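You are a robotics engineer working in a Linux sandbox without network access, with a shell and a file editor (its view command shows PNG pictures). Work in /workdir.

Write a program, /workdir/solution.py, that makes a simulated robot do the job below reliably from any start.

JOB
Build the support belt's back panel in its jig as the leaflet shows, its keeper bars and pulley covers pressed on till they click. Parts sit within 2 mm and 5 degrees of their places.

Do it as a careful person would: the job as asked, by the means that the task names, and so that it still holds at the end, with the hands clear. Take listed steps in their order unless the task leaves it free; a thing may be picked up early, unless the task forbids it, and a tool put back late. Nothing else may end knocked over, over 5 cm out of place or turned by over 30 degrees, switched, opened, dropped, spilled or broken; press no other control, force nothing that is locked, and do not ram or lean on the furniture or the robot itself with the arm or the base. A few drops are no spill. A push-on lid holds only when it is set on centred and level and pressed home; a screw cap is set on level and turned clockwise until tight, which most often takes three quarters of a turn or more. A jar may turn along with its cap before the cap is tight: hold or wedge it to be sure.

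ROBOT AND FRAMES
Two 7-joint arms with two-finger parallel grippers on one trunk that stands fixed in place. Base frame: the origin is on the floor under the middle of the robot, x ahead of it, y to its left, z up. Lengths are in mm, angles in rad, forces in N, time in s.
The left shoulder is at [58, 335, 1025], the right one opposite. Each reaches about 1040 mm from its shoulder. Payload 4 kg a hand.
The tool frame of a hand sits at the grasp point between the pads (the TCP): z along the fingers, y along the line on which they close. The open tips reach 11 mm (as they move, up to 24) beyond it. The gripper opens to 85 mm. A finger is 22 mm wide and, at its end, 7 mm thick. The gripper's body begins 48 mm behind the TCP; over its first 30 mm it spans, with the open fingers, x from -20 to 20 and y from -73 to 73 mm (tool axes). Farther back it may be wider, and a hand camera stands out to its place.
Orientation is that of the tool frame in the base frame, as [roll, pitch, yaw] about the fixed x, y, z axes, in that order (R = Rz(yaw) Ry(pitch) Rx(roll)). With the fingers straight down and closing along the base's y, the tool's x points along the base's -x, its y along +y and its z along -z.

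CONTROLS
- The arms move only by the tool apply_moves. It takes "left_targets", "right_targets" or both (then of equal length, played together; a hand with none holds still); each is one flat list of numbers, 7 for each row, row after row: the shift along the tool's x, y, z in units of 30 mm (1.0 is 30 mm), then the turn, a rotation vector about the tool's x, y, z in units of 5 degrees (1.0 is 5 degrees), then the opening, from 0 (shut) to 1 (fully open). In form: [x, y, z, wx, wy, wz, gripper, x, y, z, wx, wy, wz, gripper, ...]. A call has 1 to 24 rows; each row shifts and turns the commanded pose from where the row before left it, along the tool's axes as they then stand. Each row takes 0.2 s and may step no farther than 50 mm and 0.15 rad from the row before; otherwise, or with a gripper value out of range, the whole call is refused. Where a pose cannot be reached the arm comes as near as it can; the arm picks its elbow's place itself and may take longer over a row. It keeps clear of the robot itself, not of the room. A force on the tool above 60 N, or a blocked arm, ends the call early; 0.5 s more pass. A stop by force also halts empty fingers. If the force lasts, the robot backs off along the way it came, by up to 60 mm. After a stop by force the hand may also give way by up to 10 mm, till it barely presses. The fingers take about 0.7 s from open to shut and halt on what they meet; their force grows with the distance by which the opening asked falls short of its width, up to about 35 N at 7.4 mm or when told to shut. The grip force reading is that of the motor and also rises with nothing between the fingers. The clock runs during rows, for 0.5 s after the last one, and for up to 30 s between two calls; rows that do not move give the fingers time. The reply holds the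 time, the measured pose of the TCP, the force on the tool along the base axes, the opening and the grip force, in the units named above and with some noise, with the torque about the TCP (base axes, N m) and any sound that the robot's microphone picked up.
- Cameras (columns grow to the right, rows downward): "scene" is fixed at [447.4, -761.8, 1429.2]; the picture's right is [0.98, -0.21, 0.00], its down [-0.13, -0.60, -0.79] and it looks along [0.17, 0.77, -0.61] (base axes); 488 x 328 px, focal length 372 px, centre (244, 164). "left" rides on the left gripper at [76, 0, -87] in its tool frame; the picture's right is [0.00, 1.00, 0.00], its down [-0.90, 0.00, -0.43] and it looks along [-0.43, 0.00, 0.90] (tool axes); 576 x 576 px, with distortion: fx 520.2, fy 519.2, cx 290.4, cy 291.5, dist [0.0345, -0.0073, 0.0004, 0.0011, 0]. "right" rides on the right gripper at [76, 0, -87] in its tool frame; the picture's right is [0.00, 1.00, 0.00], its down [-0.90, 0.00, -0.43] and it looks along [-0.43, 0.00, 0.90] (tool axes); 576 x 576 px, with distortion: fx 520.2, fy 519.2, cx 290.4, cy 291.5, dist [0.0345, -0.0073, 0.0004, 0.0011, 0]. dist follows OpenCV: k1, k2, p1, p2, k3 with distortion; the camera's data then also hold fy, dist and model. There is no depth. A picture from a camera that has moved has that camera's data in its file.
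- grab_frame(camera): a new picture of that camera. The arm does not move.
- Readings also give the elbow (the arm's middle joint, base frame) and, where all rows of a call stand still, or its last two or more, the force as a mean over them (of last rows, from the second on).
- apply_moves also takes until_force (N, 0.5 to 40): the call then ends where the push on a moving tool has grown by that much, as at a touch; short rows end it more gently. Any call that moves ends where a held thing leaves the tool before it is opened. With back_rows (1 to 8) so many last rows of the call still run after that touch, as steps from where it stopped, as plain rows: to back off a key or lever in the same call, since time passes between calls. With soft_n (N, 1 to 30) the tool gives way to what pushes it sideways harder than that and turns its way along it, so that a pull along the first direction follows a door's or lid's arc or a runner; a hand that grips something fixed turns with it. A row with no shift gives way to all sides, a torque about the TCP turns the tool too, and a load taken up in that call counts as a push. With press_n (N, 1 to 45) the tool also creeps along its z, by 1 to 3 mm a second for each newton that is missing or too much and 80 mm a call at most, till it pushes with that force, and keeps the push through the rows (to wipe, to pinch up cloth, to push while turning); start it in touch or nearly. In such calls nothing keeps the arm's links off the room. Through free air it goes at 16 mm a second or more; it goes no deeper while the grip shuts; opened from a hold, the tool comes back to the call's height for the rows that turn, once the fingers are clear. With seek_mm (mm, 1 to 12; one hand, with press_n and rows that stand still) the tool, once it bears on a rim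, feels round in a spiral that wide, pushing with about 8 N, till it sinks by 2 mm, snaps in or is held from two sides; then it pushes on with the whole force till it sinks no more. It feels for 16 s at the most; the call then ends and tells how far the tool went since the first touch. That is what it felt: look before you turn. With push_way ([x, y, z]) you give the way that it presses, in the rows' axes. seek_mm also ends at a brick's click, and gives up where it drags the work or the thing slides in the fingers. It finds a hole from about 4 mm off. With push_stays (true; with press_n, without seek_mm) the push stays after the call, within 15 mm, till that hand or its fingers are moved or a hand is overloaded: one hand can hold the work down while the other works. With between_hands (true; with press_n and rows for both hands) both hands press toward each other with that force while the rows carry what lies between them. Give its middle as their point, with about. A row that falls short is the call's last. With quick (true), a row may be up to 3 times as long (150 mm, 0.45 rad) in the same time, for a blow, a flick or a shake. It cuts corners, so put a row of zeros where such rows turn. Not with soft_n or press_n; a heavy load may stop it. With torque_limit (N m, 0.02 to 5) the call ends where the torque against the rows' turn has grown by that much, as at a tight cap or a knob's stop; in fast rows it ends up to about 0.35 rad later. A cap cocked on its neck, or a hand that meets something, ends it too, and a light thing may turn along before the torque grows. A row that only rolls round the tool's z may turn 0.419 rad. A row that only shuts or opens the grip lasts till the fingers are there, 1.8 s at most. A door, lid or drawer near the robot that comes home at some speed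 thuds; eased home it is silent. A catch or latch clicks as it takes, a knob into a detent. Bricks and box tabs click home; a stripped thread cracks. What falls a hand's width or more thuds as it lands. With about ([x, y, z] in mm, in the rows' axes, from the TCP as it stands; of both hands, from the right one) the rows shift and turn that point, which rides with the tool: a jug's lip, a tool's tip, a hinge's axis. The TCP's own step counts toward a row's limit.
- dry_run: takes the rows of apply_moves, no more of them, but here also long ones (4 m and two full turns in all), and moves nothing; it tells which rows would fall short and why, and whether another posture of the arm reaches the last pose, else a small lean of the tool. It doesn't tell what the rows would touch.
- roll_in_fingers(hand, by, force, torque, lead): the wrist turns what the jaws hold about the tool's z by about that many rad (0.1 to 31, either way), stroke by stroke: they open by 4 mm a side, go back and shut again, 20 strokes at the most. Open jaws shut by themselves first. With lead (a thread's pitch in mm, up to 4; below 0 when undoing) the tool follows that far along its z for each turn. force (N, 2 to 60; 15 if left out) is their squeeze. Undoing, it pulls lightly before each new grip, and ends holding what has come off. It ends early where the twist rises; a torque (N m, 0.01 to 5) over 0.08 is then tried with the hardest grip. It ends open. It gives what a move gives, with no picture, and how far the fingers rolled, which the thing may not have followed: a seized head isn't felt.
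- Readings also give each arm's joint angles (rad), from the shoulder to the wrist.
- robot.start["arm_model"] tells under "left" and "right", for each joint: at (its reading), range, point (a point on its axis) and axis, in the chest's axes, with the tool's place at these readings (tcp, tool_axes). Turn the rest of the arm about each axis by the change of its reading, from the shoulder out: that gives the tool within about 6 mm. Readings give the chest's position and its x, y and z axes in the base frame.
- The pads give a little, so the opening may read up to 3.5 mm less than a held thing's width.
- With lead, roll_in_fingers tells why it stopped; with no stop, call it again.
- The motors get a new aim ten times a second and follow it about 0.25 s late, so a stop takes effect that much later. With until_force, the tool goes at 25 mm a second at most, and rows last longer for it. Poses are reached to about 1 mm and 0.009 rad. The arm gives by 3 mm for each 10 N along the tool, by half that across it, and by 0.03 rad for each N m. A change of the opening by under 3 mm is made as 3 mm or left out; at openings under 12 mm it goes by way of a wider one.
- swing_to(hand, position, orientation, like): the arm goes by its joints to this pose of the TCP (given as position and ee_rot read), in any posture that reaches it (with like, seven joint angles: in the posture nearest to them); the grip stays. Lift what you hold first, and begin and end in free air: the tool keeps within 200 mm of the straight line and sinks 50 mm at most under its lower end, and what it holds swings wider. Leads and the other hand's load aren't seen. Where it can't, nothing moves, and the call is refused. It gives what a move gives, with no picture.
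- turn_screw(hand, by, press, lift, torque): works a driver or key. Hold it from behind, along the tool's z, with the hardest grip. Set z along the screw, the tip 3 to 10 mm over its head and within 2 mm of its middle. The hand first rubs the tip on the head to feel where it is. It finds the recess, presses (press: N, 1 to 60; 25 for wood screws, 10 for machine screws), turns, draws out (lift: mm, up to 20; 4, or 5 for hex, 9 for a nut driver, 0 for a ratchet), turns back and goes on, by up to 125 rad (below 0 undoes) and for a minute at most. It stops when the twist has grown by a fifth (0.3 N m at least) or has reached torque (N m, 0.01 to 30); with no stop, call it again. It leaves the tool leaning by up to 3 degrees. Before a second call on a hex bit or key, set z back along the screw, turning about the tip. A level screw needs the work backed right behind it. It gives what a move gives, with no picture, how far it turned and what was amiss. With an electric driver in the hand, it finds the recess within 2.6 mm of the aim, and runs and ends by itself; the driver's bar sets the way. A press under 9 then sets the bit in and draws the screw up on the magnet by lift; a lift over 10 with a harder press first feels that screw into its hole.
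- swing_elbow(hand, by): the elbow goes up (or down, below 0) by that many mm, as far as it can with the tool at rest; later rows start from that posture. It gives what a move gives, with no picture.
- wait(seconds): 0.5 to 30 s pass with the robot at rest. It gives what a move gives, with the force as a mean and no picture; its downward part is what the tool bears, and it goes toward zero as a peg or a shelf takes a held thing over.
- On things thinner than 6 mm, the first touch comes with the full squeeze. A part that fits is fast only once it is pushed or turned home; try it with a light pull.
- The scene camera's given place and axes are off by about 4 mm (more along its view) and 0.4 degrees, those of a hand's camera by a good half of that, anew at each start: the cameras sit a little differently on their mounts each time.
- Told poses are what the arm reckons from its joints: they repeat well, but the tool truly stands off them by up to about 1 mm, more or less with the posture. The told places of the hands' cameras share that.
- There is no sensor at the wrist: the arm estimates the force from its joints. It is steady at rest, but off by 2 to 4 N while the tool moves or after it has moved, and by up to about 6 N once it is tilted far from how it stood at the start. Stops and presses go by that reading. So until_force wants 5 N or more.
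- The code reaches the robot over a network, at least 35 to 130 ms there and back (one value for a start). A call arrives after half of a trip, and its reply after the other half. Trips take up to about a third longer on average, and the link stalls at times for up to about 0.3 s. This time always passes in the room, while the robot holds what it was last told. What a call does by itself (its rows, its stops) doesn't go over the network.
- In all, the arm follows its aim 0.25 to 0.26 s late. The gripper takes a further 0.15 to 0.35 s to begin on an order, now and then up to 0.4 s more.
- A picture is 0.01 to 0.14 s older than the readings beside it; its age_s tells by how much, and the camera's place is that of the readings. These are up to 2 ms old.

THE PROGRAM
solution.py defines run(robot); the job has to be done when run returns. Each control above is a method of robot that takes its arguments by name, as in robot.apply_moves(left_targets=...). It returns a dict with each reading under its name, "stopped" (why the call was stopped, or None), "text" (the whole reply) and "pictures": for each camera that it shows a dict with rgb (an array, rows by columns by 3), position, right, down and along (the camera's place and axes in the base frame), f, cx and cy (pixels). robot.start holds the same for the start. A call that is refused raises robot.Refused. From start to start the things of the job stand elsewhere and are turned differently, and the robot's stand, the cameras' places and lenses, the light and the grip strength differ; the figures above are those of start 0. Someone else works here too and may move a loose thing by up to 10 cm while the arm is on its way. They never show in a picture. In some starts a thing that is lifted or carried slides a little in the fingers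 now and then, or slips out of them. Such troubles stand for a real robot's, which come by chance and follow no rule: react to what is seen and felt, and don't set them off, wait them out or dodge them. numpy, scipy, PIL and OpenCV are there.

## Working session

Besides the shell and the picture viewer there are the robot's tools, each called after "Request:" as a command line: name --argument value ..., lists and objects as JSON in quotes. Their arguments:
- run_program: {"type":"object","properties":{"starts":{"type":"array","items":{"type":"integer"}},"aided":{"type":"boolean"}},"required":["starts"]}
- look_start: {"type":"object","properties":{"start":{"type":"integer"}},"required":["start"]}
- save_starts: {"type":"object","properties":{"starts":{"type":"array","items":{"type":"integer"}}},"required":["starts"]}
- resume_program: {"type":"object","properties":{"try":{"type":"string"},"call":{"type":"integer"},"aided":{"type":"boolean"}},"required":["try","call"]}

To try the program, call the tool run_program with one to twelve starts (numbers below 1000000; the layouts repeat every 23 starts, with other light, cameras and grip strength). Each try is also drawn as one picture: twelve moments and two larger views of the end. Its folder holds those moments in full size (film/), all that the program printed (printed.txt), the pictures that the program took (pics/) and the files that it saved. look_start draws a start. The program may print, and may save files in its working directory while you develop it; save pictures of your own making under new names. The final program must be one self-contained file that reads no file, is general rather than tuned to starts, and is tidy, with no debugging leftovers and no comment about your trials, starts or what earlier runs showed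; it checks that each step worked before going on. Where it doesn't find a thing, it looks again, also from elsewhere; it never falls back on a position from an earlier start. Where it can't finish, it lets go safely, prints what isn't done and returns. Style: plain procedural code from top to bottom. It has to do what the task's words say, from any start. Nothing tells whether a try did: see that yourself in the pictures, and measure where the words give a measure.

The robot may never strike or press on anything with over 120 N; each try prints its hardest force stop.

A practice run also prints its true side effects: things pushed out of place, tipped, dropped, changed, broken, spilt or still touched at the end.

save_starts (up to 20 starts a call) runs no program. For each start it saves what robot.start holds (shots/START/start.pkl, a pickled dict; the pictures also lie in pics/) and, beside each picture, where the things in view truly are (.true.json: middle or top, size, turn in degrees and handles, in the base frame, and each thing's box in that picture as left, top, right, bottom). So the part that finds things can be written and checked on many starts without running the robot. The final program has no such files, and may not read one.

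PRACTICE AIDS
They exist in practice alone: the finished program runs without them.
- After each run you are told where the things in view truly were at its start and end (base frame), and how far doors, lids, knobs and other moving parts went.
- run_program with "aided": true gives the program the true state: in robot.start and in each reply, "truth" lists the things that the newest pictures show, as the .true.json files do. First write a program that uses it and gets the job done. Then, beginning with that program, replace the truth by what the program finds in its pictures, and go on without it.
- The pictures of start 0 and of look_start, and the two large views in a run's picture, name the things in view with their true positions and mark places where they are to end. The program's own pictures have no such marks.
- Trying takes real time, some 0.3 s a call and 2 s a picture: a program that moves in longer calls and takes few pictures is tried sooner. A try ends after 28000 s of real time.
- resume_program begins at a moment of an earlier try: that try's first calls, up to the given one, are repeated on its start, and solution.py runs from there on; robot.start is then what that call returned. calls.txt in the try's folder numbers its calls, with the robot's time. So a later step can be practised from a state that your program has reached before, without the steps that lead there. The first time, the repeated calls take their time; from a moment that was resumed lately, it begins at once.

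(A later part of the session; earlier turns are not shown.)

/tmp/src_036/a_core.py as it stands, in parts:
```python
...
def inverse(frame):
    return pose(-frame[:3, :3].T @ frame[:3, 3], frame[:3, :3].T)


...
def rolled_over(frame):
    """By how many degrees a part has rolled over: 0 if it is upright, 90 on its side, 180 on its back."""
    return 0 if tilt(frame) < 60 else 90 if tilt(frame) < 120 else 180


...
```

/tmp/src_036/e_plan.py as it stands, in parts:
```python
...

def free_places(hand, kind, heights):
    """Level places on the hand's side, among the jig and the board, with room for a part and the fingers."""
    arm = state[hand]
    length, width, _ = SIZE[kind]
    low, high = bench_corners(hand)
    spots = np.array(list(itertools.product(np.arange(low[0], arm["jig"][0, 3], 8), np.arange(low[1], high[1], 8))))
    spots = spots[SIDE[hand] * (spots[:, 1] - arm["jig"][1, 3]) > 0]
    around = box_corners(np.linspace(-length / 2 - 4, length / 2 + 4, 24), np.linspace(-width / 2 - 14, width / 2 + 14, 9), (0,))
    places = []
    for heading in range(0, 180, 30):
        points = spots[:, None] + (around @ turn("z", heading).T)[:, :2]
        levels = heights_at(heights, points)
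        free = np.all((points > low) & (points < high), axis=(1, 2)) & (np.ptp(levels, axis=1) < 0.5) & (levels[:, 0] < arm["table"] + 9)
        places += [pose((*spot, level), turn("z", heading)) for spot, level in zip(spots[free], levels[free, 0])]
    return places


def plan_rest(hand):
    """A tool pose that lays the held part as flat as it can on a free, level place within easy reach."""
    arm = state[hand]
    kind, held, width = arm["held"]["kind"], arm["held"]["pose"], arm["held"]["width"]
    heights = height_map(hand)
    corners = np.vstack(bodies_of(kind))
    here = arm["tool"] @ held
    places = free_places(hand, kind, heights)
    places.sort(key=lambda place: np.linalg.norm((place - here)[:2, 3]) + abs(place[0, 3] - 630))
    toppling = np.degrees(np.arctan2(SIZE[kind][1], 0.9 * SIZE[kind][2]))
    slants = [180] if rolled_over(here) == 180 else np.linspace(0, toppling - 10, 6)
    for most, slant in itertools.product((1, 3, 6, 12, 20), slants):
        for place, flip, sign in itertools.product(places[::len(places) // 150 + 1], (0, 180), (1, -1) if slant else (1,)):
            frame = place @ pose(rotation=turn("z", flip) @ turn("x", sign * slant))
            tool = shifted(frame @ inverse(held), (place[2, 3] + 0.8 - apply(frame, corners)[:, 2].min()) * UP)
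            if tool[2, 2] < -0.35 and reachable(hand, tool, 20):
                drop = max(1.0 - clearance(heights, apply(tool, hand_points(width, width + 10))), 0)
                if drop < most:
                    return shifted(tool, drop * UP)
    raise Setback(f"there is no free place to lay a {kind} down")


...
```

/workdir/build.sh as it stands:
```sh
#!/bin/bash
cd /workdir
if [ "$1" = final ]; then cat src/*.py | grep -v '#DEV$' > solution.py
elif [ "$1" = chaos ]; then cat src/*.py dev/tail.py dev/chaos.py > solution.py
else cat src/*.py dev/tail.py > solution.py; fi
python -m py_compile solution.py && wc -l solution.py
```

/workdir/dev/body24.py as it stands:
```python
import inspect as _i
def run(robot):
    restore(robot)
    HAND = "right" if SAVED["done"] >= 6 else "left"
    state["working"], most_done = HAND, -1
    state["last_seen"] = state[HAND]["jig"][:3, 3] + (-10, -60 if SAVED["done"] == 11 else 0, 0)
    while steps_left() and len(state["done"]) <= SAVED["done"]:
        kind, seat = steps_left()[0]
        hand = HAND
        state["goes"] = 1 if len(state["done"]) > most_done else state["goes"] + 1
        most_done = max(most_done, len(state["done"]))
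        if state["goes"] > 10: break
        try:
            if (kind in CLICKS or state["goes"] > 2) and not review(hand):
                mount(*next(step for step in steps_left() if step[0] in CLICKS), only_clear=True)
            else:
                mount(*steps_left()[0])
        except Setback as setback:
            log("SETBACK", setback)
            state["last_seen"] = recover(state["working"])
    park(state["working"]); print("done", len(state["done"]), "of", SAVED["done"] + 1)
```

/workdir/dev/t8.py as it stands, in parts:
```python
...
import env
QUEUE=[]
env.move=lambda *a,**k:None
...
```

Request:
run_program --starts '[316,317,318,319,320,321,323,325]'

```text
start 316: the program ran to its end; ended at 1027 s after 654 calls; force stops 0; side effects: none; picture: runs/037_start316/film.png
truly, at the start (base frame, mm): wide stay middle [659.0, 408.0, 755.0], turned 78.0 degrees; wide stay middle [635.0, 277.0, 755.0], turned -90.0 degrees; narrow stay middle [635.0, 331.0, 755.0], turned -90.0 degrees; narrow stay middle [635.0, 225.0, 755.0], turned -90.0 degrees; lace pulley middle [560.0, -321.0, 752.0], turned 149.0 degrees; lace pulley middle [593.0, -210.0, 752.0], turned -151.0 degrees; lace pulley middle [632.0, -314.0, 752.0], turned -39.0 degrees; lace pulley middle [788.0, -188.0, 752.0], turned -5.0 degrees; keeper bar middle [748.0, 277.0, 752.0], turned -81.0 degrees; pulley cover middle [678.0, -208.0, 752.0], turned 13.0 degrees; keeper bar middle [824.0, 400.0, 752.0], turned -107.0 degrees; pulley cover middle [763.0, -258.0, 752.0], turned 13.0 degrees; pulley board middle [690.0, -280.0, 744.0], turned -90.0 degrees; back shell middle [720.0, 5.0, 760.0], turned -90.0 degrees; panel jig middle [720.0, 5.0, 748.0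], turned -90.0 degrees; stay board middle [690.0, 305.0, 744.0], turned -90.0 degrees
truly, at the end (base frame, mm): wide stay middle [719.0, 23.0, 761.0], turned 90.0 degrees; wide stay middle [720.0, -15.0, 761.0], turned -90.0 degrees; narrow stay middle [719.0, 58.0, 761.0], turned -90.0 degrees; narrow stay middle [720.0, -50.0, 761.0], turned -90.0 degrees; keeper bar middle [788.0, 4.0, 763.0], turned -90.0 degrees; pulley cover middle [719.0, 112.0, 769.0], turned 90.0 degrees; keeper bar middle [650.0, 4.0, 763.0], turned 90.0 degrees; pulley cover middle [719.0, -104.0, 769.0], turned 90.0 degrees; stay board middle [690.0, 305.0, 744.0], turned -90.0 degrees; pulley board middle [690.0, -280.0, 744.0], turned -90.0 degrees
Trying again: the wide stay is not between the fingers.
Trying again: the wide stay is not between the fingers.
Trying again: the wide stay is not between the fingers.
Trying again: the narrow stay is not between the fingers.
Trying again: the keeper bar is not between the fingers.
Trying again: the keeper bar is not between the fingers.
Trying again: the pulley no longer lies where it did.
Trying again: the pulley is not between the fingers.
Trying again: the pulley is not between the fingers.
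Trying again: the pulley is not between the fingers.
Trying again: the cover is not between the fingers.
Trying again: the cover is not between the fingers.
The back panel is built.

start 317: the program ran to its end; ended at 811 s after 518 calls; force stops 0; side effects: none; picture: runs/037_start317/film.png
truly, at the start (base frame, mm): wide stay middle [621.0, 296.0, 755.0], turned -86.0 degrees; wide stay middle [628.0, 188.0, 755.0], turned -86.0 degrees; narrow stay middle [624.0, 242.0, 755.0], turned -86.0 degrees; narrow stay middle [642.0, 150.0, 755.0], turned 88.0 degrees; lace pulley middle [794.0, -305.0, 752.0], turned 87.0 degrees; lace pulley middle [552.0, -359.0, 752.0], turned 38.0 degrees; lace pulley middle [814.0, -379.0, 752.0], turned -29.0 degrees; lace pulley middle [643.0, -304.0, 752.0], turned 180.0 degrees; keeper bar middle [746.0, 224.0, 752.0], turned -86.0 degrees; pulley cover middle [588.0, -423.0, 752.0], turned 61.0 degrees; keeper bar middle [798.0, 228.0, 752.0], turned -86.0 degrees; pulley cover middle [723.0, -321.0, 752.0], turned -15.0 degrees; pulley board middle [690.0, -394.0, 744.0], turned -91.0 degrees; back shell middle [720.0, -95.0, 760.0], turned -90.0 degrees; panel jig middle [720.0, -95.0, 748.0], turned -90.0 degrees; stay board middle [681.0, 220.0, 744.0], turned -86.0 degrees
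truly, at the end (base frame, mm): wide stay middle [720.0, -76.0, 761.0], turned -90.0 degrees; wide stay middle [719.0, -115.0, 761.0], turned -90.0 degrees; narrow stay middle [720.0, -42.0, 761.0], turned -90.0 degrees; narrow stay middle [720.0, -149.0, 761.0], turned 90.0 degrees; keeper bar middle [788.0, -96.0, 763.0], turned -90.0 degrees; pulley cover middle [719.0, 12.0, 769.0], turned 90.0 degrees; keeper bar middle [650.0, -96.0, 763.0], turned -90.0 degrees; pulley cover middle [719.0, -204.0, 769.0], turned -90.0 degrees; pulley board middle [690.0, -394.0, 744.0], turned -91.0 degrees; stay board middle [681.0, 220.0, 744.0], turned -86.0 degrees
Trying again: the wide stay is not between the fingers.
Trying again: the narrow stay is not between the fingers.
Trying again: the keeper bar is not between the fingers.
Trying again: the keeper bar is not between the fingers.
Trying again: the pulley is not between the fingers.
Trying again: the cover is not between the fingers.
Trying again: the cover is not between the fingers.
The back panel is built.

start 318: the program ran to its end; ended at 732 s after 488 calls; force stops 0; side effects: none; picture: runs/037_start318/film.png
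truly, at the start (base frame, mm): wide stay middle [651.0, 341.0, 755.0], turned -91.0 degrees; wide stay middle [648.0, 233.0, 755.0], turned -91.0 degrees; narrow stay middle [650.0, 287.0, 755.0], turned -91.0 degrees; narrow stay middle [665.0, 157.0, 755.0], turned -106.0 degrees; lace pulley middle [607.0, -344.0, 752.0], turned 126.0 degrees; lace pulley middle [755.0, -230.0, 752.0], turned 7.0 degrees; lace pulley middle [714.0, -279.0, 752.0], turned 133.0 degrees; lace pulley middle [612.0, -257.0, 752.0], turned 114.0 degrees; keeper bar middle [769.0, 258.0, 752.0], turned -91.0 degrees; pulley cover middle [540.0, -265.0, 751.0], turned -31.0 degrees; keeper bar middle [821.0, 256.0, 752.0], turned -91.0 degrees; pulley cover middle [717.0, -358.0, 752.0], turned -165.0 degrees; pulley board middle [681.0, -325.0, 744.0], turned -92.0 degrees; back shell middle [720.0, -45.0, 760.0], turned -90.0 degrees; panel jig middle [720.0, -45.0, 748.0], turned -90.0 degrees; stay board middle [704.0, 259.0, 744.0], turned -91.0 degrees
truly, at the end (base frame, mm): wide stay middle [720.0, -27.0, 761.0], turned -90.0 degrees; wide stay middle [720.0, -65.0, 761.0], turned -90.0 degrees; narrow stay middle [719.0, 8.0, 761.0], turned -90.0 degrees; narrow stay middle [720.0, -100.0, 761.0], turned -90.0 degrees; lace pulley middle [697.0, -153.0, 759.0], turned 7.0 degrees; keeper bar middle [788.0, -46.0, 763.0], turned -90.0 degrees; pulley cover middle [719.0, 62.0, 769.0], turned -90.0 degrees; keeper bar middle [650.0, -46.0, 763.0], turned 90.0 degrees; pulley cover middle [719.0, -154.0, 769.0], turned -90.0 degrees; pulley board middle [681.0, -325.0, 744.0], turned -92.0 degrees; stay board middle [704.0, 259.0, 744.0], turned -92.0 degrees
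Trying again: the wide stay no longer lies where it did.
Trying again: the wide stay is not between the fingers.
Trying again: the narrow stay is not between the fingers.
Trying again: the keeper bar is not between the fingers.
Trying again: the keeper bar is not between the fingers.
The back panel is built.

start 319: the program ran to its end; ended at 1007 s after 648 calls; force stops 0; side effects: none; picture: runs/037_start319/film.png
truly, at the start (base frame, mm): wide stay middle [618.0, 439.0, 755.0], turned -89.0 degrees; wide stay middle [619.0, 331.0, 755.0], turned -89.0 degrees; narrow stay middle [619.0, 385.0, 755.0], turned -89.0 degrees; narrow stay middle [620.0, 279.0, 755.0], turned -89.0 degrees; lace pulley middle [667.0, -157.0, 752.0], turned 171.0 degrees; lace pulley middle [544.0, -165.0, 744.0], turned 44.0 degrees; lace pulley middle [581.0, -117.0, 744.0], turned 79.0 degrees; lace pulley middle [745.0, -156.0, 752.0], turned -85.0 degrees; keeper bar middle [739.0, 360.0, 752.0], turned -89.0 degrees; pulley cover middle [608.0, -280.0, 752.0], turned -144.0 degrees; keeper bar middle [824.0, 417.0, 752.0], turned -119.0 degrees; pulley cover middle [733.0, -275.0, 752.0], turned -133.0 degrees; stay board middle [674.0, 360.0, 744.0], turned -89.0 degrees; pulley board middle [702.0, -246.0, 744.0], turned -87.0 degrees; back shell middle [720.0, 55.0, 760.0], turned -90.0 degrees; panel jig middle [720.0, 55.0, 748.0], turned -90.0 degrees
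truly, at the end (base frame, mm): wide stay middle [721.0, 74.0, 761.0], turned -91.0 degrees; wide stay middle [719.0, 36.0, 761.0], turned -90.0 degrees; narrow stay middle [720.0, 109.0, 761.0], turned -91.0 degrees; narrow stay middle [720.0, 1.0, 761.0], turned -90.0 degrees; keeper bar middle [789.0, 55.0, 763.0], turned 90.0 degrees; keeper bar middle [651.0, 55.0, 763.0], turned 90.0 degrees; pulley cover middle [720.0, -53.0, 769.0], turned -90.0 degrees; stay board middle [674.0, 360.0, 744.0], turned -89.0 degrees; pulley board middle [702.0, -246.0, 744.0], turned -87.0 degrees
Trying again: the wide stay is not between the fingers.
Trying again: the wide stay is not between the fingers.
Trying again: the wide stay is not between the fingers.
Trying again: the narrow stay is not between the fingers.
Trying again: the narrow stay is not between the fingers.
Trying again: the pulley is not between the fingers.
Trying again: the pulley is not between the fingers.
Trying again: the pulley is not between the fingers.
Trying again: the cover is not between the fingers.
Trying again: the cover is not between the fingers.
The back panel is built.

start 320: the program ran to its end; ended at 664 s after 443 calls; force stops 0; side effects: none; picture: runs/037_start320/film.png
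truly, at the start (base frame, mm): wide stay middle [635.0, 385.0, 755.0], turned -90.0 degrees; wide stay middle [635.0, 277.0, 755.0], turned -90.0 degrees; narrow stay middle [635.0, 331.0, 755.0], turned -90.0 degrees; narrow stay middle [606.0, 200.0, 755.0], turned -104.0 degrees; lace pulley middle [811.0, -196.0, 752.0], turned -149.0 degrees; lace pulley middle [610.0, -273.0, 752.0], turned -13.0 degrees; lace pulley middle [726.0, -188.0, 752.0], turned 159.0 degrees; lace pulley middle [573.0, -326.0, 752.0], turned -126.0 degrees; keeper bar middle [779.0, 215.0, 752.0], turned 168.0 degrees; pulley cover middle [547.0, -219.0, 752.0], turned 99.0 degrees; keeper bar middle [723.0, 425.0, 750.0], turned -178.0 degrees; pulley cover middle [819.0, -319.0, 752.0], turned 154.0 degrees; stay board middle [690.0, 305.0, 744.0], turned -90.0 degrees; pulley board middle [690.0, -280.0, 744.0], turned -90.0 degrees; back shell middle [720.0, 5.0, 760.0], turned -90.0 degrees; panel jig middle [720.0, 5.0, 748.0], turned -90.0 degrees
truly, at the end (base frame, mm): wide stay middle [719.0, 24.0, 761.0], turned -91.0 degrees; wide stay middle [720.0, -14.0, 761.0], turned -91.0 degrees; narrow stay middle [719.0, 58.0, 761.0], turned -90.0 degrees; narrow stay middle [719.0, -50.0, 761.0], turned -90.0 degrees; keeper bar middle [651.0, 5.0, 763.0], turned 90.0 degrees; pulley cover middle [720.0, 112.0, 769.0], turned 90.0 degrees; keeper bar middle [789.0, 4.0, 763.0], turned 90.0 degrees; pulley cover middle [719.0, -104.0, 769.0], turned 90.0 degrees; stay board middle [690.0, 305.0, 744.0], turned -90.0 degrees; pulley board middle [690.0, -280.0, 744.0], turned -90.0 degrees
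Trying again: the wide stay is not between the fingers.
Trying again: the wide stay is not between the fingers.
Trying again: the keeper bar is not between the fingers.
Trying again: the keeper bar no longer lies where it did.
The back panel is built.

start 321: the program ran to its end; ended at 879 s after 482 calls; force stops 0; side effects: none; picture: runs/037_start321/film.png
truly, at the start (base frame, mm): wide stay middle [653.0, 284.0, 755.0], turned -63.0 degrees; wide stay middle [596.0, 159.0, 755.0], turned 85.0 degrees; narrow stay middle [629.0, 219.0, 755.0], turned -91.0 degrees; narrow stay middle [627.0, 113.0, 755.0], turned -91.0 degrees; lace pulley middle [804.0, -426.0, 752.0], turned 177.0 degrees; lace pulley middle [576.0, -406.0, 752.0], turned 176.0 degrees; lace pulley middle [585.0, -321.0, 752.0], turned 39.0 degrees; lace pulley middle [634.0, -335.0, 752.0], turned -31.0 degrees; keeper bar middle [748.0, 191.0, 752.0], turned -91.0 degrees; pulley cover middle [776.0, -322.0, 752.0], turned -132.0 degrees; keeper bar middle [813.0, 271.0, 752.0], turned -102.0 degrees; pulley cover middle [732.0, -432.0, 752.0], turned 10.0 degrees; stay board middle [683.0, 192.0, 744.0], turned -91.0 degrees; pulley board middle [676.0, -406.0, 744.0], turned -83.0 degrees; back shell middle [720.0, -95.0, 760.0], turned -90.0 degrees; panel jig middle [720.0, -95.0, 748.0], turned -90.0 degrees
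truly, at the end (base frame, mm): wide stay middle [720.0, -76.0, 761.0], turned -90.0 degrees; wide stay middle [720.0, -115.0, 761.0], turned 90.0 degrees; narrow stay middle [605.0, -10.0, 746.0], turned -179.0 degrees; narrow stay middle [720.0, -149.0, 761.0], turned -90.0 degrees; lace pulley middle [804.0, -426.0, 752.0], turned 177.0 degrees; lace pulley middle [576.0, -406.0, 752.0], turned 176.0 degrees; lace pulley middle [585.0, -321.0, 752.0], turned 39.0 degrees; lace pulley middle [634.0, -335.0, 752.0], turned -31.0 degrees; keeper bar middle [748.0, 191.0, 752.0], turned -91.0 degrees; pulley cover middle [776.0, -322.0, 752.0], turned -132.0 degrees; keeper bar middle [813.0, 271.0, 752.0], turned -102.0 degrees; pulley cover middle [732.0, -432.0, 752.0], turned 10.0 degrees; pulley board middle [676.0, -406.0, 744.0], turned -83.0 degrees; stay board middle [683.0, 192.0, 744.0], turned -91.0 degrees
Trying again: the wide stay is not between the fingers.
Trying again: the wide stay is not between the fingers.
Trying again: the wide stay is not between the fingers.
Trying again: the narrow stay no longer lies where it did.
Trying again: the narrow stay is not between the fingers.
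Trying again: the narrow stay is not between the fingers.
Stopping: a narrow stay could not be mounted.
Not mounted: narrow stay, keeper bar, keeper bar, pulley, pulley, pulley, pulley, cover, cover.

start 323: the program ran to its end; ended at 957 s after 579 calls; force stops 0; side effects: none; picture: runs/037_start323/film.png
truly, at the start (base frame, mm): wide stay middle [658.0, 386.0, 755.0], turned -81.0 degrees; wide stay middle [676.0, 280.0, 755.0], turned -81.0 degrees; narrow stay middle [667.0, 333.0, 755.0], turned -81.0 degrees; narrow stay middle [684.0, 229.0, 755.0], turned -81.0 degrees; lace pulley middle [746.0, -244.0, 752.0], turned -23.0 degrees; lace pulley middle [633.0, -245.0, 752.0], turned 118.0 degrees; lace pulley middle [665.0, -301.0, 752.0], turned 42.0 degrees; lace pulley middle [609.0, -167.0, 750.0], turned 98.0 degrees; keeper bar middle [791.0, 355.0, 752.0], turned -100.0 degrees; pulley cover middle [765.0, -197.0, 752.0], turned -100.0 degrees; keeper bar middle [868.0, 398.0, 752.0], turned 87.0 degrees; pulley cover middle [719.0, -320.0, 752.0], turned -2.0 degrees; stay board middle [725.0, 316.0, 744.0], turned -81.0 degrees; pulley board middle [736.0, -287.0, 744.0], turned -99.0 degrees; back shell middle [770.0, 5.0, 760.0], turned -90.0 degrees; panel jig middle [770.0, 5.0, 748.0], turned -90.0 degrees
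truly, at the end (base frame, mm): wide stay middle [770.0, 24.0, 761.0], turned -90.0 degrees; wide stay middle [769.0, -14.0, 761.0], turned -90.0 degrees; narrow stay middle [770.0, 59.0, 761.0], turned -90.0 degrees; narrow stay middle [769.0, -49.0, 761.0], turned -90.0 degrees; keeper bar middle [838.0, 5.0, 763.0], turned -90.0 degrees; pulley cover middle [769.0, -103.0, 769.0], turned -90.0 degrees; keeper bar middle [700.0, 5.0, 763.0], turned 90.0 degrees; pulley cover middle [769.0, 113.0, 769.0], turned -90.0 degrees; stay board middle [725.0, 316.0, 744.0], turned -81.0 degrees; pulley board middle [737.0, -287.0, 744.0], turned -99.0 degrees
Trying again: the wide stay is not between the fingers.
Trying again: the wide stay is not between the fingers.
Trying again: the keeper bar is not between the fingers.
Trying again: the keeper bar is not between the fingers.
Trying again: the pulley is not between the fingers.
Trying again: the pulley is not between the fingers.
Trying again: the cover is not between the fingers.
Trying again: the cover is not between the fingers.
The back panel is built.

start 325: the program ran to its end; ended at 857 s after 538 calls; force stops 0; side effects: none; picture: runs/037_start325/film.png
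truly, at the start (base frame, mm): wide stay middle [631.0, 337.0, 755.0], turned -84.0 degrees; wide stay middle [642.0, 230.0, 755.0], turned -84.0 degrees; narrow stay middle [636.0, 283.0, 755.0], turned -84.0 degrees; narrow stay middle [613.0, 164.0, 755.0], turned -73.0 degrees; lace pulley middle [535.0, -216.0, 744.0], turned -158.0 degrees; lace pulley middle [545.0, -283.0, 750.0], turned 91.0 degrees; lace pulley middle [749.0, -362.0, 752.0], turned 3.0 degrees; lace pulley middle [558.0, -370.0, 752.0], turned 127.0 degrees; keeper bar middle [758.0, 270.0, 752.0], turned -84.0 degrees; pulley cover middle [729.0, -284.0, 752.0], turned 77.0 degrees; keeper bar middle [843.0, 306.0, 752.0], turned -66.0 degrees; pulley cover middle [817.0, -309.0, 752.0], turned -154.0 degrees; stay board middle [694.0, 263.0, 744.0], turned -84.0 degrees; pulley board middle [690.0, -330.0, 744.0], turned -90.0 degrees; back shell middle [720.0, -45.0, 760.0], turned -90.0 degrees; panel jig middle [720.0, -45.0, 748.0], turned -90.0 degrees
truly, at the end (base frame, mm): wide stay middle [719.0, -27.0, 761.0], turned -90.0 degrees; wide stay middle [719.0, -65.0, 761.0], turned -90.0 degrees; narrow stay middle [719.0, 8.0, 761.0], turned -90.0 degrees; narrow stay middle [719.0, -100.0, 761.0], turned -90.0 degrees; keeper bar middle [788.0, -46.0, 763.0], turned -90.0 degrees; pulley cover middle [719.0, 62.0, 769.0], turned 90.0 degrees; keeper bar middle [650.0, -46.0, 763.0], turned -90.0 degrees; pulley cover middle [719.0, -154.0, 769.0], turned -90.0 degrees; pulley board middle [690.0, -330.0, 744.0], turned -90.0 degrees; stay board middle [694.0, 263.0, 744.0], turned -84.0 degrees
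Trying again: the narrow stay is not between the fingers.
Trying again: the narrow stay is not between the fingers.
Trying again: the keeper bar is not between the fingers.
Trying again: the keeper bar is not between the fingers.
Trying again: the keeper bar is not between the fingers.
Trying again: the pulley is not between the fingers.
Trying again: the pulley is not between the fingers.
Trying again: the cover is not between the fingers.
The back panel is built.
```

```bash
cd /workdir; awk '/===== narrow/{c++} c>=2' runs/037_start321/log.txt | grep -v "review .* True.* 0.[789]" | cut -c1-230 | head -50
```

```text
 281.4 #52 ===== narrow stay [ 0. 54. 14.]
 284.7 #53 survey [690.12 209.95 746.72] ((narrow stay [630. 219. 747.] 0.89) (keeper bar [749. 191. 747.] 0.88) (keeper bar [815. 271. 748.] 0.88) (narrow stay [749.  71. 747.] 0.52))
 294.1 #55 part [628.75 219.32 746.84] -0.85 0.00 (0.36 True 25 [ 0.42 -0.   -0.91 -3.88  0.   33.58])
 296.2 #56 hover [ 0.02  0.24 -0.02] [ 0.09 -0.03 -0.03] 0.88
 300.9 #56 gripped 12.90 [-0.59 -0.02  0.08] [-1.3  1.7 -0.5]
 307.6 #56   move left [715.7 -41.  821.9] off [-0.11  0.02 -0.45] CHAOS DROP narrow stay
 307.6 #56 SETBACK the narrow stay is not between the fingers
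 313.0 #57 survey [715.7  -41.   746.72] ((narrow stay [696. -12. 747.] 0.89) (keeper bar [749. 191. 747.] 0.80) (narrow stay [733.  66. 747.] 0.60) (keeper bar [815. 271. 748.] 0.88))
 322.1 #59 part [695.25 -12.56 755.01] -1.50 1.30 (0.45 True 25 [ 0.42 -0.   -0.91 -3.88  0.   33.58])
 324.7 #60 hover [-0.23 -0.31  0.  ] [ 0.05 -0.02 -0.03] 0.95
 329.2 #60 gripped 12.90 [-0.1  -0.14  0.53] [-1.8  0.3 -1.3]
 334.0 #60   move left [715.9 -41.4 822.9] off [-0.39 -0.38  0.1 ] CHAOS DROP narrow stay
 334.0 #60 SETBACK the narrow stay is not between the fingers
 340.7 #62 survey [715.9  -41.4  747.14] ((keeper bar [750. 191. 747.] 0.81) (narrow stay [701. -10. 750.] 0.68) (narrow stay [740.  67. 747.] 0.63) (keeper bar [815. 271. 748.] 0.88))
 350.0 #64 part [698.22 -10.55 759.  ] 176.51 89.91 (10.59 False 15 [ -0.26  -0.97  -0.   -64.85  24.56   1.55])
 353.9 #65 hover [-0.37 -0.23  0.28] [0.09 0.24 0.04] 0.48
 358.4 #65 gripped 4.10 [ 0.57 -0.41 -0.06] [0.2 0.  1.4]
 360.0 #65 lay down [588.02 -10.79 754.82] 33.92
 380.6 #67 survey [588.02 -10.79 747.12] ((keeper bar [749. 191. 748.] 0.86) (narrow stay [595. -10. 746.] 0.70) (narrow stay [718.  66. 747.] 0.57) (keeper bar [815. 271. 748.] 0.88))
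 389.8 #69 part [593.82 -10.32 745.44] 91.51 89.49 (9.92 False 15 [ -0.09  -1.    -0.   -65.65  23.4    1.55])
 394.0 #70 hover [ 0.67 -0.15 -0.07] [-0.01  0.08 -0.46] 0.35
 398.9 #70 gripped 4.10 [ 0.09 -0.32  0.24] [-0.7 -1.   0.1]
 400.9 #70 lay down [588.02 -11.08 751.8 ] 33.92
 419.0 #72 survey [588.02 -11.08 747.23] ((keeper bar [749. 191. 748.] 0.86) (narrow stay [590. -11. 747.] 0.71) (narrow stay [717.  66. 747.] 0.57) (keeper bar [815. 271. 748.] 0.88))
 428.4 #74 part [589.86 -11.42 745.39] 90.06 89.56 (9.92 False 15 [ -0.09  -1.    -0.   -65.65  23.4    1.55])
 432.7 #75 hover [ 0.1   0.18 -0.03] [-0.01  0.01 -0.02] 0.40
 437.4 #75 gripped 4.10 [-0.27 -0.1   0.54] [-0.7 -0.1 -0.6]
 439.4 #75 lay down [588.02 -10.68 752.52] 33.92
 457.7 #77 survey [588.02 -10.68 747.39] ((keeper bar [750. 191. 748.] 0.86) (keeper bar [816. 271. 747.] 0.74) (narrow stay [596. -12. 746.] 0.68) (narrow stay [738.  66. 747.] 0.58))
 467.6 #79 part [596.08 -11.16 745.01] 88.92 91.54 (9.96 False 15 [ -0.09  -1.    -0.   -65.65  23.4    1.55])
 471.9 #80 hover [-0.17 -0.13  0.19] [ 0.06  0.17 -0.08] 0.54
 476.6 #80 gripped 4.10 [-0.2   0.14 -0.18] [-1.1 -1.8  0. ]
 478.6 #80 lay down [588.02 -10.86 752.67] 33.92
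 500.6 #81 UNWIND [-1.03  0.41 -0.93  1.87 -2.73 -0.62  3.06]
 502.7 #81   hop [-0.93  0.4  -0.81  1.87 -2.28 -0.44  2.61] [ 598.2  510.7 1009. ]
 504.6 #81   hop [-0.78  0.35 -0.61  1.88 -1.91 -0.21  2.22] [ 645.6  518.6 1049.1]
 506.9 #81   hop [-0.65  0.33 -0.42  1.88 -1.59  0.    1.88] [ 670.5  486.6 1069.3]
 509.1 #81   hop [-0.55  0.3  -0.29  1.89 -1.12  0.19  1.41] [ 660.4  445.2 1057.2]
 511.1 #81   hop [-0.41  0.28 -0.1   1.9  -0.71  0.39  0.99] [ 613.7  426.1 1018.3]
 513.1 #81   hop [-0.3   0.25  0.04  1.9  -0.28  0.59  0.55] [537.8 450.6 979.6]
 516.6 #82 survey [588.02 -10.86 746.27] ((keeper bar [749. 190. 748.] 0.87) (keeper bar [815. 271. 747.] 0.74) (narrow stay [593. -12. 746.] 0.69) (narrow stay [718.  66. 747.] 0.55))
 525.8 #84 part [592.25 -12.16 744.99] 90.30 89.58 (9.92 False 15 [ -0.09  -1.    -0.   -65.65  23.4    1.55])
 530.5 #85 hover [-0.32 -0.03 -0.18] [-0.06 -0.04  0.07] 0.40
 535.1 #85 gripped 4.10 [-0.2  -0.23 -0.08] [ 0.  -0.3  0.1]
 537.1 #85 lay down [588.02  -9.72 752.88] 33.92
 555.6 #87 survey [588.02  -9.72 747.12] ((keeper bar [749. 191. 747.] 0.86) (narrow stay [594. -10. 746.] 0.67) (narrow stay [736.  66. 747.] 0.58) (keeper bar [815. 271. 747.] 0.74))
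 564.5 #89 part [593.69  -9.49 744.55] 89.29 91.40 (9.96 False 15 [ -0.09  -1.    -0.   -65.65  23.4    1.55])
 568.6 #90 hover [-0.37 -0.31  0.17] [ 0.06  0.14 -0.06] 0.50
 573.3 #90 gripped 4.10 [0.74 0.15 0.37] [ 1.1 -1.7  0.3]
 575.3 #90 lay down [588.02 -11.18 751.66] 33.92
```

```bash
cd /workdir; python3 - <<'E'
def sub(f,a,b):
    s=open('src/'+f).read(); assert s.count(a)==1,(f,a,s.count(a)); open('src/'+f,'w').write(s.replace(a,b))
sub('e_plan.py','''def free_places(hand, kind, heights):
    """Level places on the hand's side, among the jig and the board, with room for a part and the fingers."""''','''def free_places(hand, kind, heights, room):
    """Level places on the hand's side, among the jig and the board, with so much room on each side of a part."""''')
sub('e_plan.py','''np.linspace(-width / 2 - 14, width / 2 + 14, 9), (0,))''','''np.linspace(-width / 2 - room, width / 2 + room, 13), (0,))''')
sub('e_plan.py','''    """A tool pose that lays the held part as flat as it can on a free, level place within easy reach."""
''','''    """A tool pose that lays the held part on another free, level place within easy reach.

    It is laid as flat as the grip allows; a stay held on its back, or on its side by a tip, stays so.
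    """
''')
sub('e_plan.py','''    places = free_places(hand, kind, heights)
    places.sort(key=lambda place: np.linalg.norm((place - here)[:2, 3]) + abs(place[0, 3] - 630))
''','''    places = free_places(hand, kind, heights, 28)
    places += free_places(hand, kind, heights, 14) if len(places) < 20 else []
    places.sort(key=lambda place: abs(np.linalg.norm((place - here)[:2, 3]) - 50) + abs(place[0, 3] - 630))
''')
sub('e_plan.py','''    slants = [180] if rolled_over(here) == 180 else np.linspace(0, toppling - 10, 6)
''','''    as_held = rolled_over(here) == 180 or rolled_over(here) == 90 and abs(inverse(held)[0, 3]) > 55
    slants = [rolled_over(here)] if as_held else np.linspace(0, toppling - 10, 6)
''')
E
./build.sh; cd dev; grep -n "missed\|state.update" env.py; cat t8.py | grep -n "plan_rest"; sed -i 's/^QUEUE=\[\]/QUEUE=[]; _b=begin\ndef begin(n):\n    M=_b(n); state.update(goes=1); return M/' t8.py; (timeout 500 python3 t8.py 47 50 54 > /tmp/t8a.txt 2>&1 &) ; timeout 500 python3 t8.py 60 65 | grep "rest\|free"; sleep 20; grep "rest\|free\|Error" /tmp/t8a.txt; python3 mk.py 037_start321 61 body24.py
```

```text
1661 solution.py
41:                try: R=plan_rest(h)@inverse(G); msg+='rest %s tilt %.0f %.1fs'%(R[:3,3],tilt(R),time.process_time()-t0)
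60 wide stay [696.0, 94.0, 749.0] 90 cost 7.1 False gap 14 at [-0.35 25.84 13.7 ] z [ 0.09 -1.   -0.  ] 0.4s skew 0 rest [631.81 197.84 753.01] tilt 35 0.2s
65 keeper bar [821.0, 256.0, 752.0] 0 cost 13.3 False gap 30 at [ 9.67  3.17 30.67] z [-0.34 -0.13 -0.93] 4.2s skew 0 rest [631.33 254.65 747.91] tilt 0 0.1s
call ['209', '340.8', 's', 'grab_frame']
```

Request:
resume_program --try "037_start321" --call 209

```text
start 321: the program ran to its end; ended at 445 s after 63 calls; force stops 0; side effects: none; picture: runs/038_start321/film.png
truly, at the start (base frame, mm): wide stay middle [653.0, 284.0, 755.0], turned -63.0 degrees; wide stay middle [596.0, 159.0, 755.0], turned 85.0 degrees; narrow stay middle [629.0, 219.0, 755.0], turned -91.0 degrees; narrow stay middle [627.0, 113.0, 755.0], turned -91.0 degrees; lace pulley middle [804.0, -426.0, 752.0], turned 177.0 degrees; lace pulley middle [576.0, -406.0, 752.0], turned 176.0 degrees; lace pulley middle [585.0, -321.0, 752.0], turned 39.0 degrees; lace pulley middle [634.0, -335.0, 752.0], turned -31.0 degrees; keeper bar middle [748.0, 191.0, 752.0], turned -91.0 degrees; pulley cover middle [776.0, -322.0, 752.0], turned -132.0 degrees; keeper bar middle [813.0, 271.0, 752.0], turned -102.0 degrees; pulley cover middle [732.0, -432.0, 752.0], turned 10.0 degrees; stay board middle [683.0, 192.0, 744.0], turned -91.0 degrees; pulley board middle [676.0, -406.0, 744.0], turned -83.0 degrees; back shell middle [720.0, -95.0, 760.0], turned -90.0 degrees; panel jig middle [720.0, -95.0, 748.0], turned -90.0 degrees
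truly, at the end (base frame, mm): wide stay middle [720.0, -76.0, 761.0], turned -90.0 degrees; wide stay middle [720.0, -115.0, 761.0], turned 90.0 degrees; narrow stay middle [720.0, -41.0, 761.0], turned -90.0 degrees; narrow stay middle [720.0, -149.0, 761.0], turned -90.0 degrees; lace pulley middle [804.0, -426.0, 752.0], turned 177.0 degrees; lace pulley middle [576.0, -406.0, 752.0], turned 176.0 degrees; lace pulley middle [585.0, -321.0, 752.0], turned 39.0 degrees; lace pulley middle [634.0, -335.0, 752.0], turned -31.0 degrees; keeper bar middle [748.0, 191.0, 752.0], turned -91.0 degrees; pulley cover middle [776.0, -322.0, 752.0], turned -132.0 degrees; keeper bar middle [813.0, 271.0, 752.0], turned -102.0 degrees; pulley cover middle [732.0, -432.0, 752.0], turned 10.0 degrees; pulley board middle [676.0, -406.0, 744.0], turned -83.0 degrees; stay board middle [683.0, 192.0, 744.0], turned -91.0 degrees
done 4 of 4
```

```bash
cd /workdir; grep -v "survey\|review" runs/038_start321/log.txt | cut -c1-170; grep "rest\|free\|Error" /tmp/t8a.txt | cut -c1-200
```

```text
 351.3 #3 part [698.5  -10.82 759.15] 176.55 90.09 (9.78 False 15 [-0.09 -1.   -0.   66.35 23.4   1.55])
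 355.3 #4 hover [ 0.36  0.15 -0.15] [-0.05  0.06  0.11] 0.41
 359.8 #4 gripped 4.10 [-0.07 -0.15 -0.5 ] [ 1.5 -1.   0.1]
 361.4 #4 lay down [628.58 117.21 754.09] 90.00
 382.7 #7 part [629.38 116.31 752.78] 179.75 89.95 (7.10 False 14 [-0.09 -1.   -0.    0.35 23.34 13.7 ])
 386.3 #8 hover [ 0.53  0.44 -0.35] [-0.11 -0.03 -0.19] 0.39
 390.8 #8 gripped 4.80 [ 0.38 -0.15  0.37] [-1.6 -0.5  1.6]
 392.6 #8 lay down [627.74 165.21 751.5 ] 33.92
 417.7 #12 part [627.88 157.47 746.84] 5.03 0.00 (0.42 True 25 [ 0.42 -0.   -0.91 -3.88  0.   33.58])
 420.1 #13 hover [ 0.14 -0.13  0.01] [ 0.04 -0.02 -0.01] 0.90
 425.0 #13 gripped 12.90 [ 0.03 -0.02  0.28] [ 0.4 -0.4  1.1]
 429.8 #14 held [0.2  0.22 0.  ] [-0.   -0.    0.07] 0.96 loose z 0.6 pitch -0.4 
 429.8 #14 shell [719.6  -95.39 739.31] -0.25 [-0.72 -0.19  0.1 ]
 432.1 #15 held [0.1 0.  0. ] [-0. -0.  0.] 0.97 loose z 0.6 pitch -0.3 
 432.1 #15 shell [719.53 -95.22 739.37] -0.22 [-0.07  0.17  0.07]
 434.5 #15 insert narrow stay 0 short -0.2 [0.08 0.15] [ 0.4 -0.5  0. ]
 441.4 #17 misfit narrow stay [-0.53  0.13 -0.15] [0.53 0.14 0.97] 0.95
47 keeper bar [868.0, 399.0, 752.0] 16 cost 24.6 False gap 29 at [60.15 12.95 25.94] z [ 0.42 -0.53 -0.73] 5.9s skew 0 rest [662.88 368.89 751.84] tilt 22 0.2s
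50 keeper bar [840.0, 341.0, 744.0] 0 cost 14.2 False gap 45 at [-76.1    0.    26.33] z [ 0.71 -0.   -0.71] 4.1s skew 30 rest [660.53 311.51 747.64] tilt 0 0.1s
54 keeper bar [532.0, 231.0, 749.0] 38 cost 18.2 False gap 30 at [-3.85  9.09 28.71] z [ 0.42 -0.37 -0.83] 8.0s skew 0 rest [626.13 220.81 750.31] tilt 11 0.1s
```

```bash
cd /workdir; sed -i 's/It is laid as flat as the grip allows; a stay held on its back, or on its side by a tip, stays so./It is laid as flat as the grip allows; one that is held on its back, or on its side by an end, is left so./' src/e_plan.py; cp -r src /tmp/src_038; ./build.sh chaos
```

```text
1688 solution.py
```

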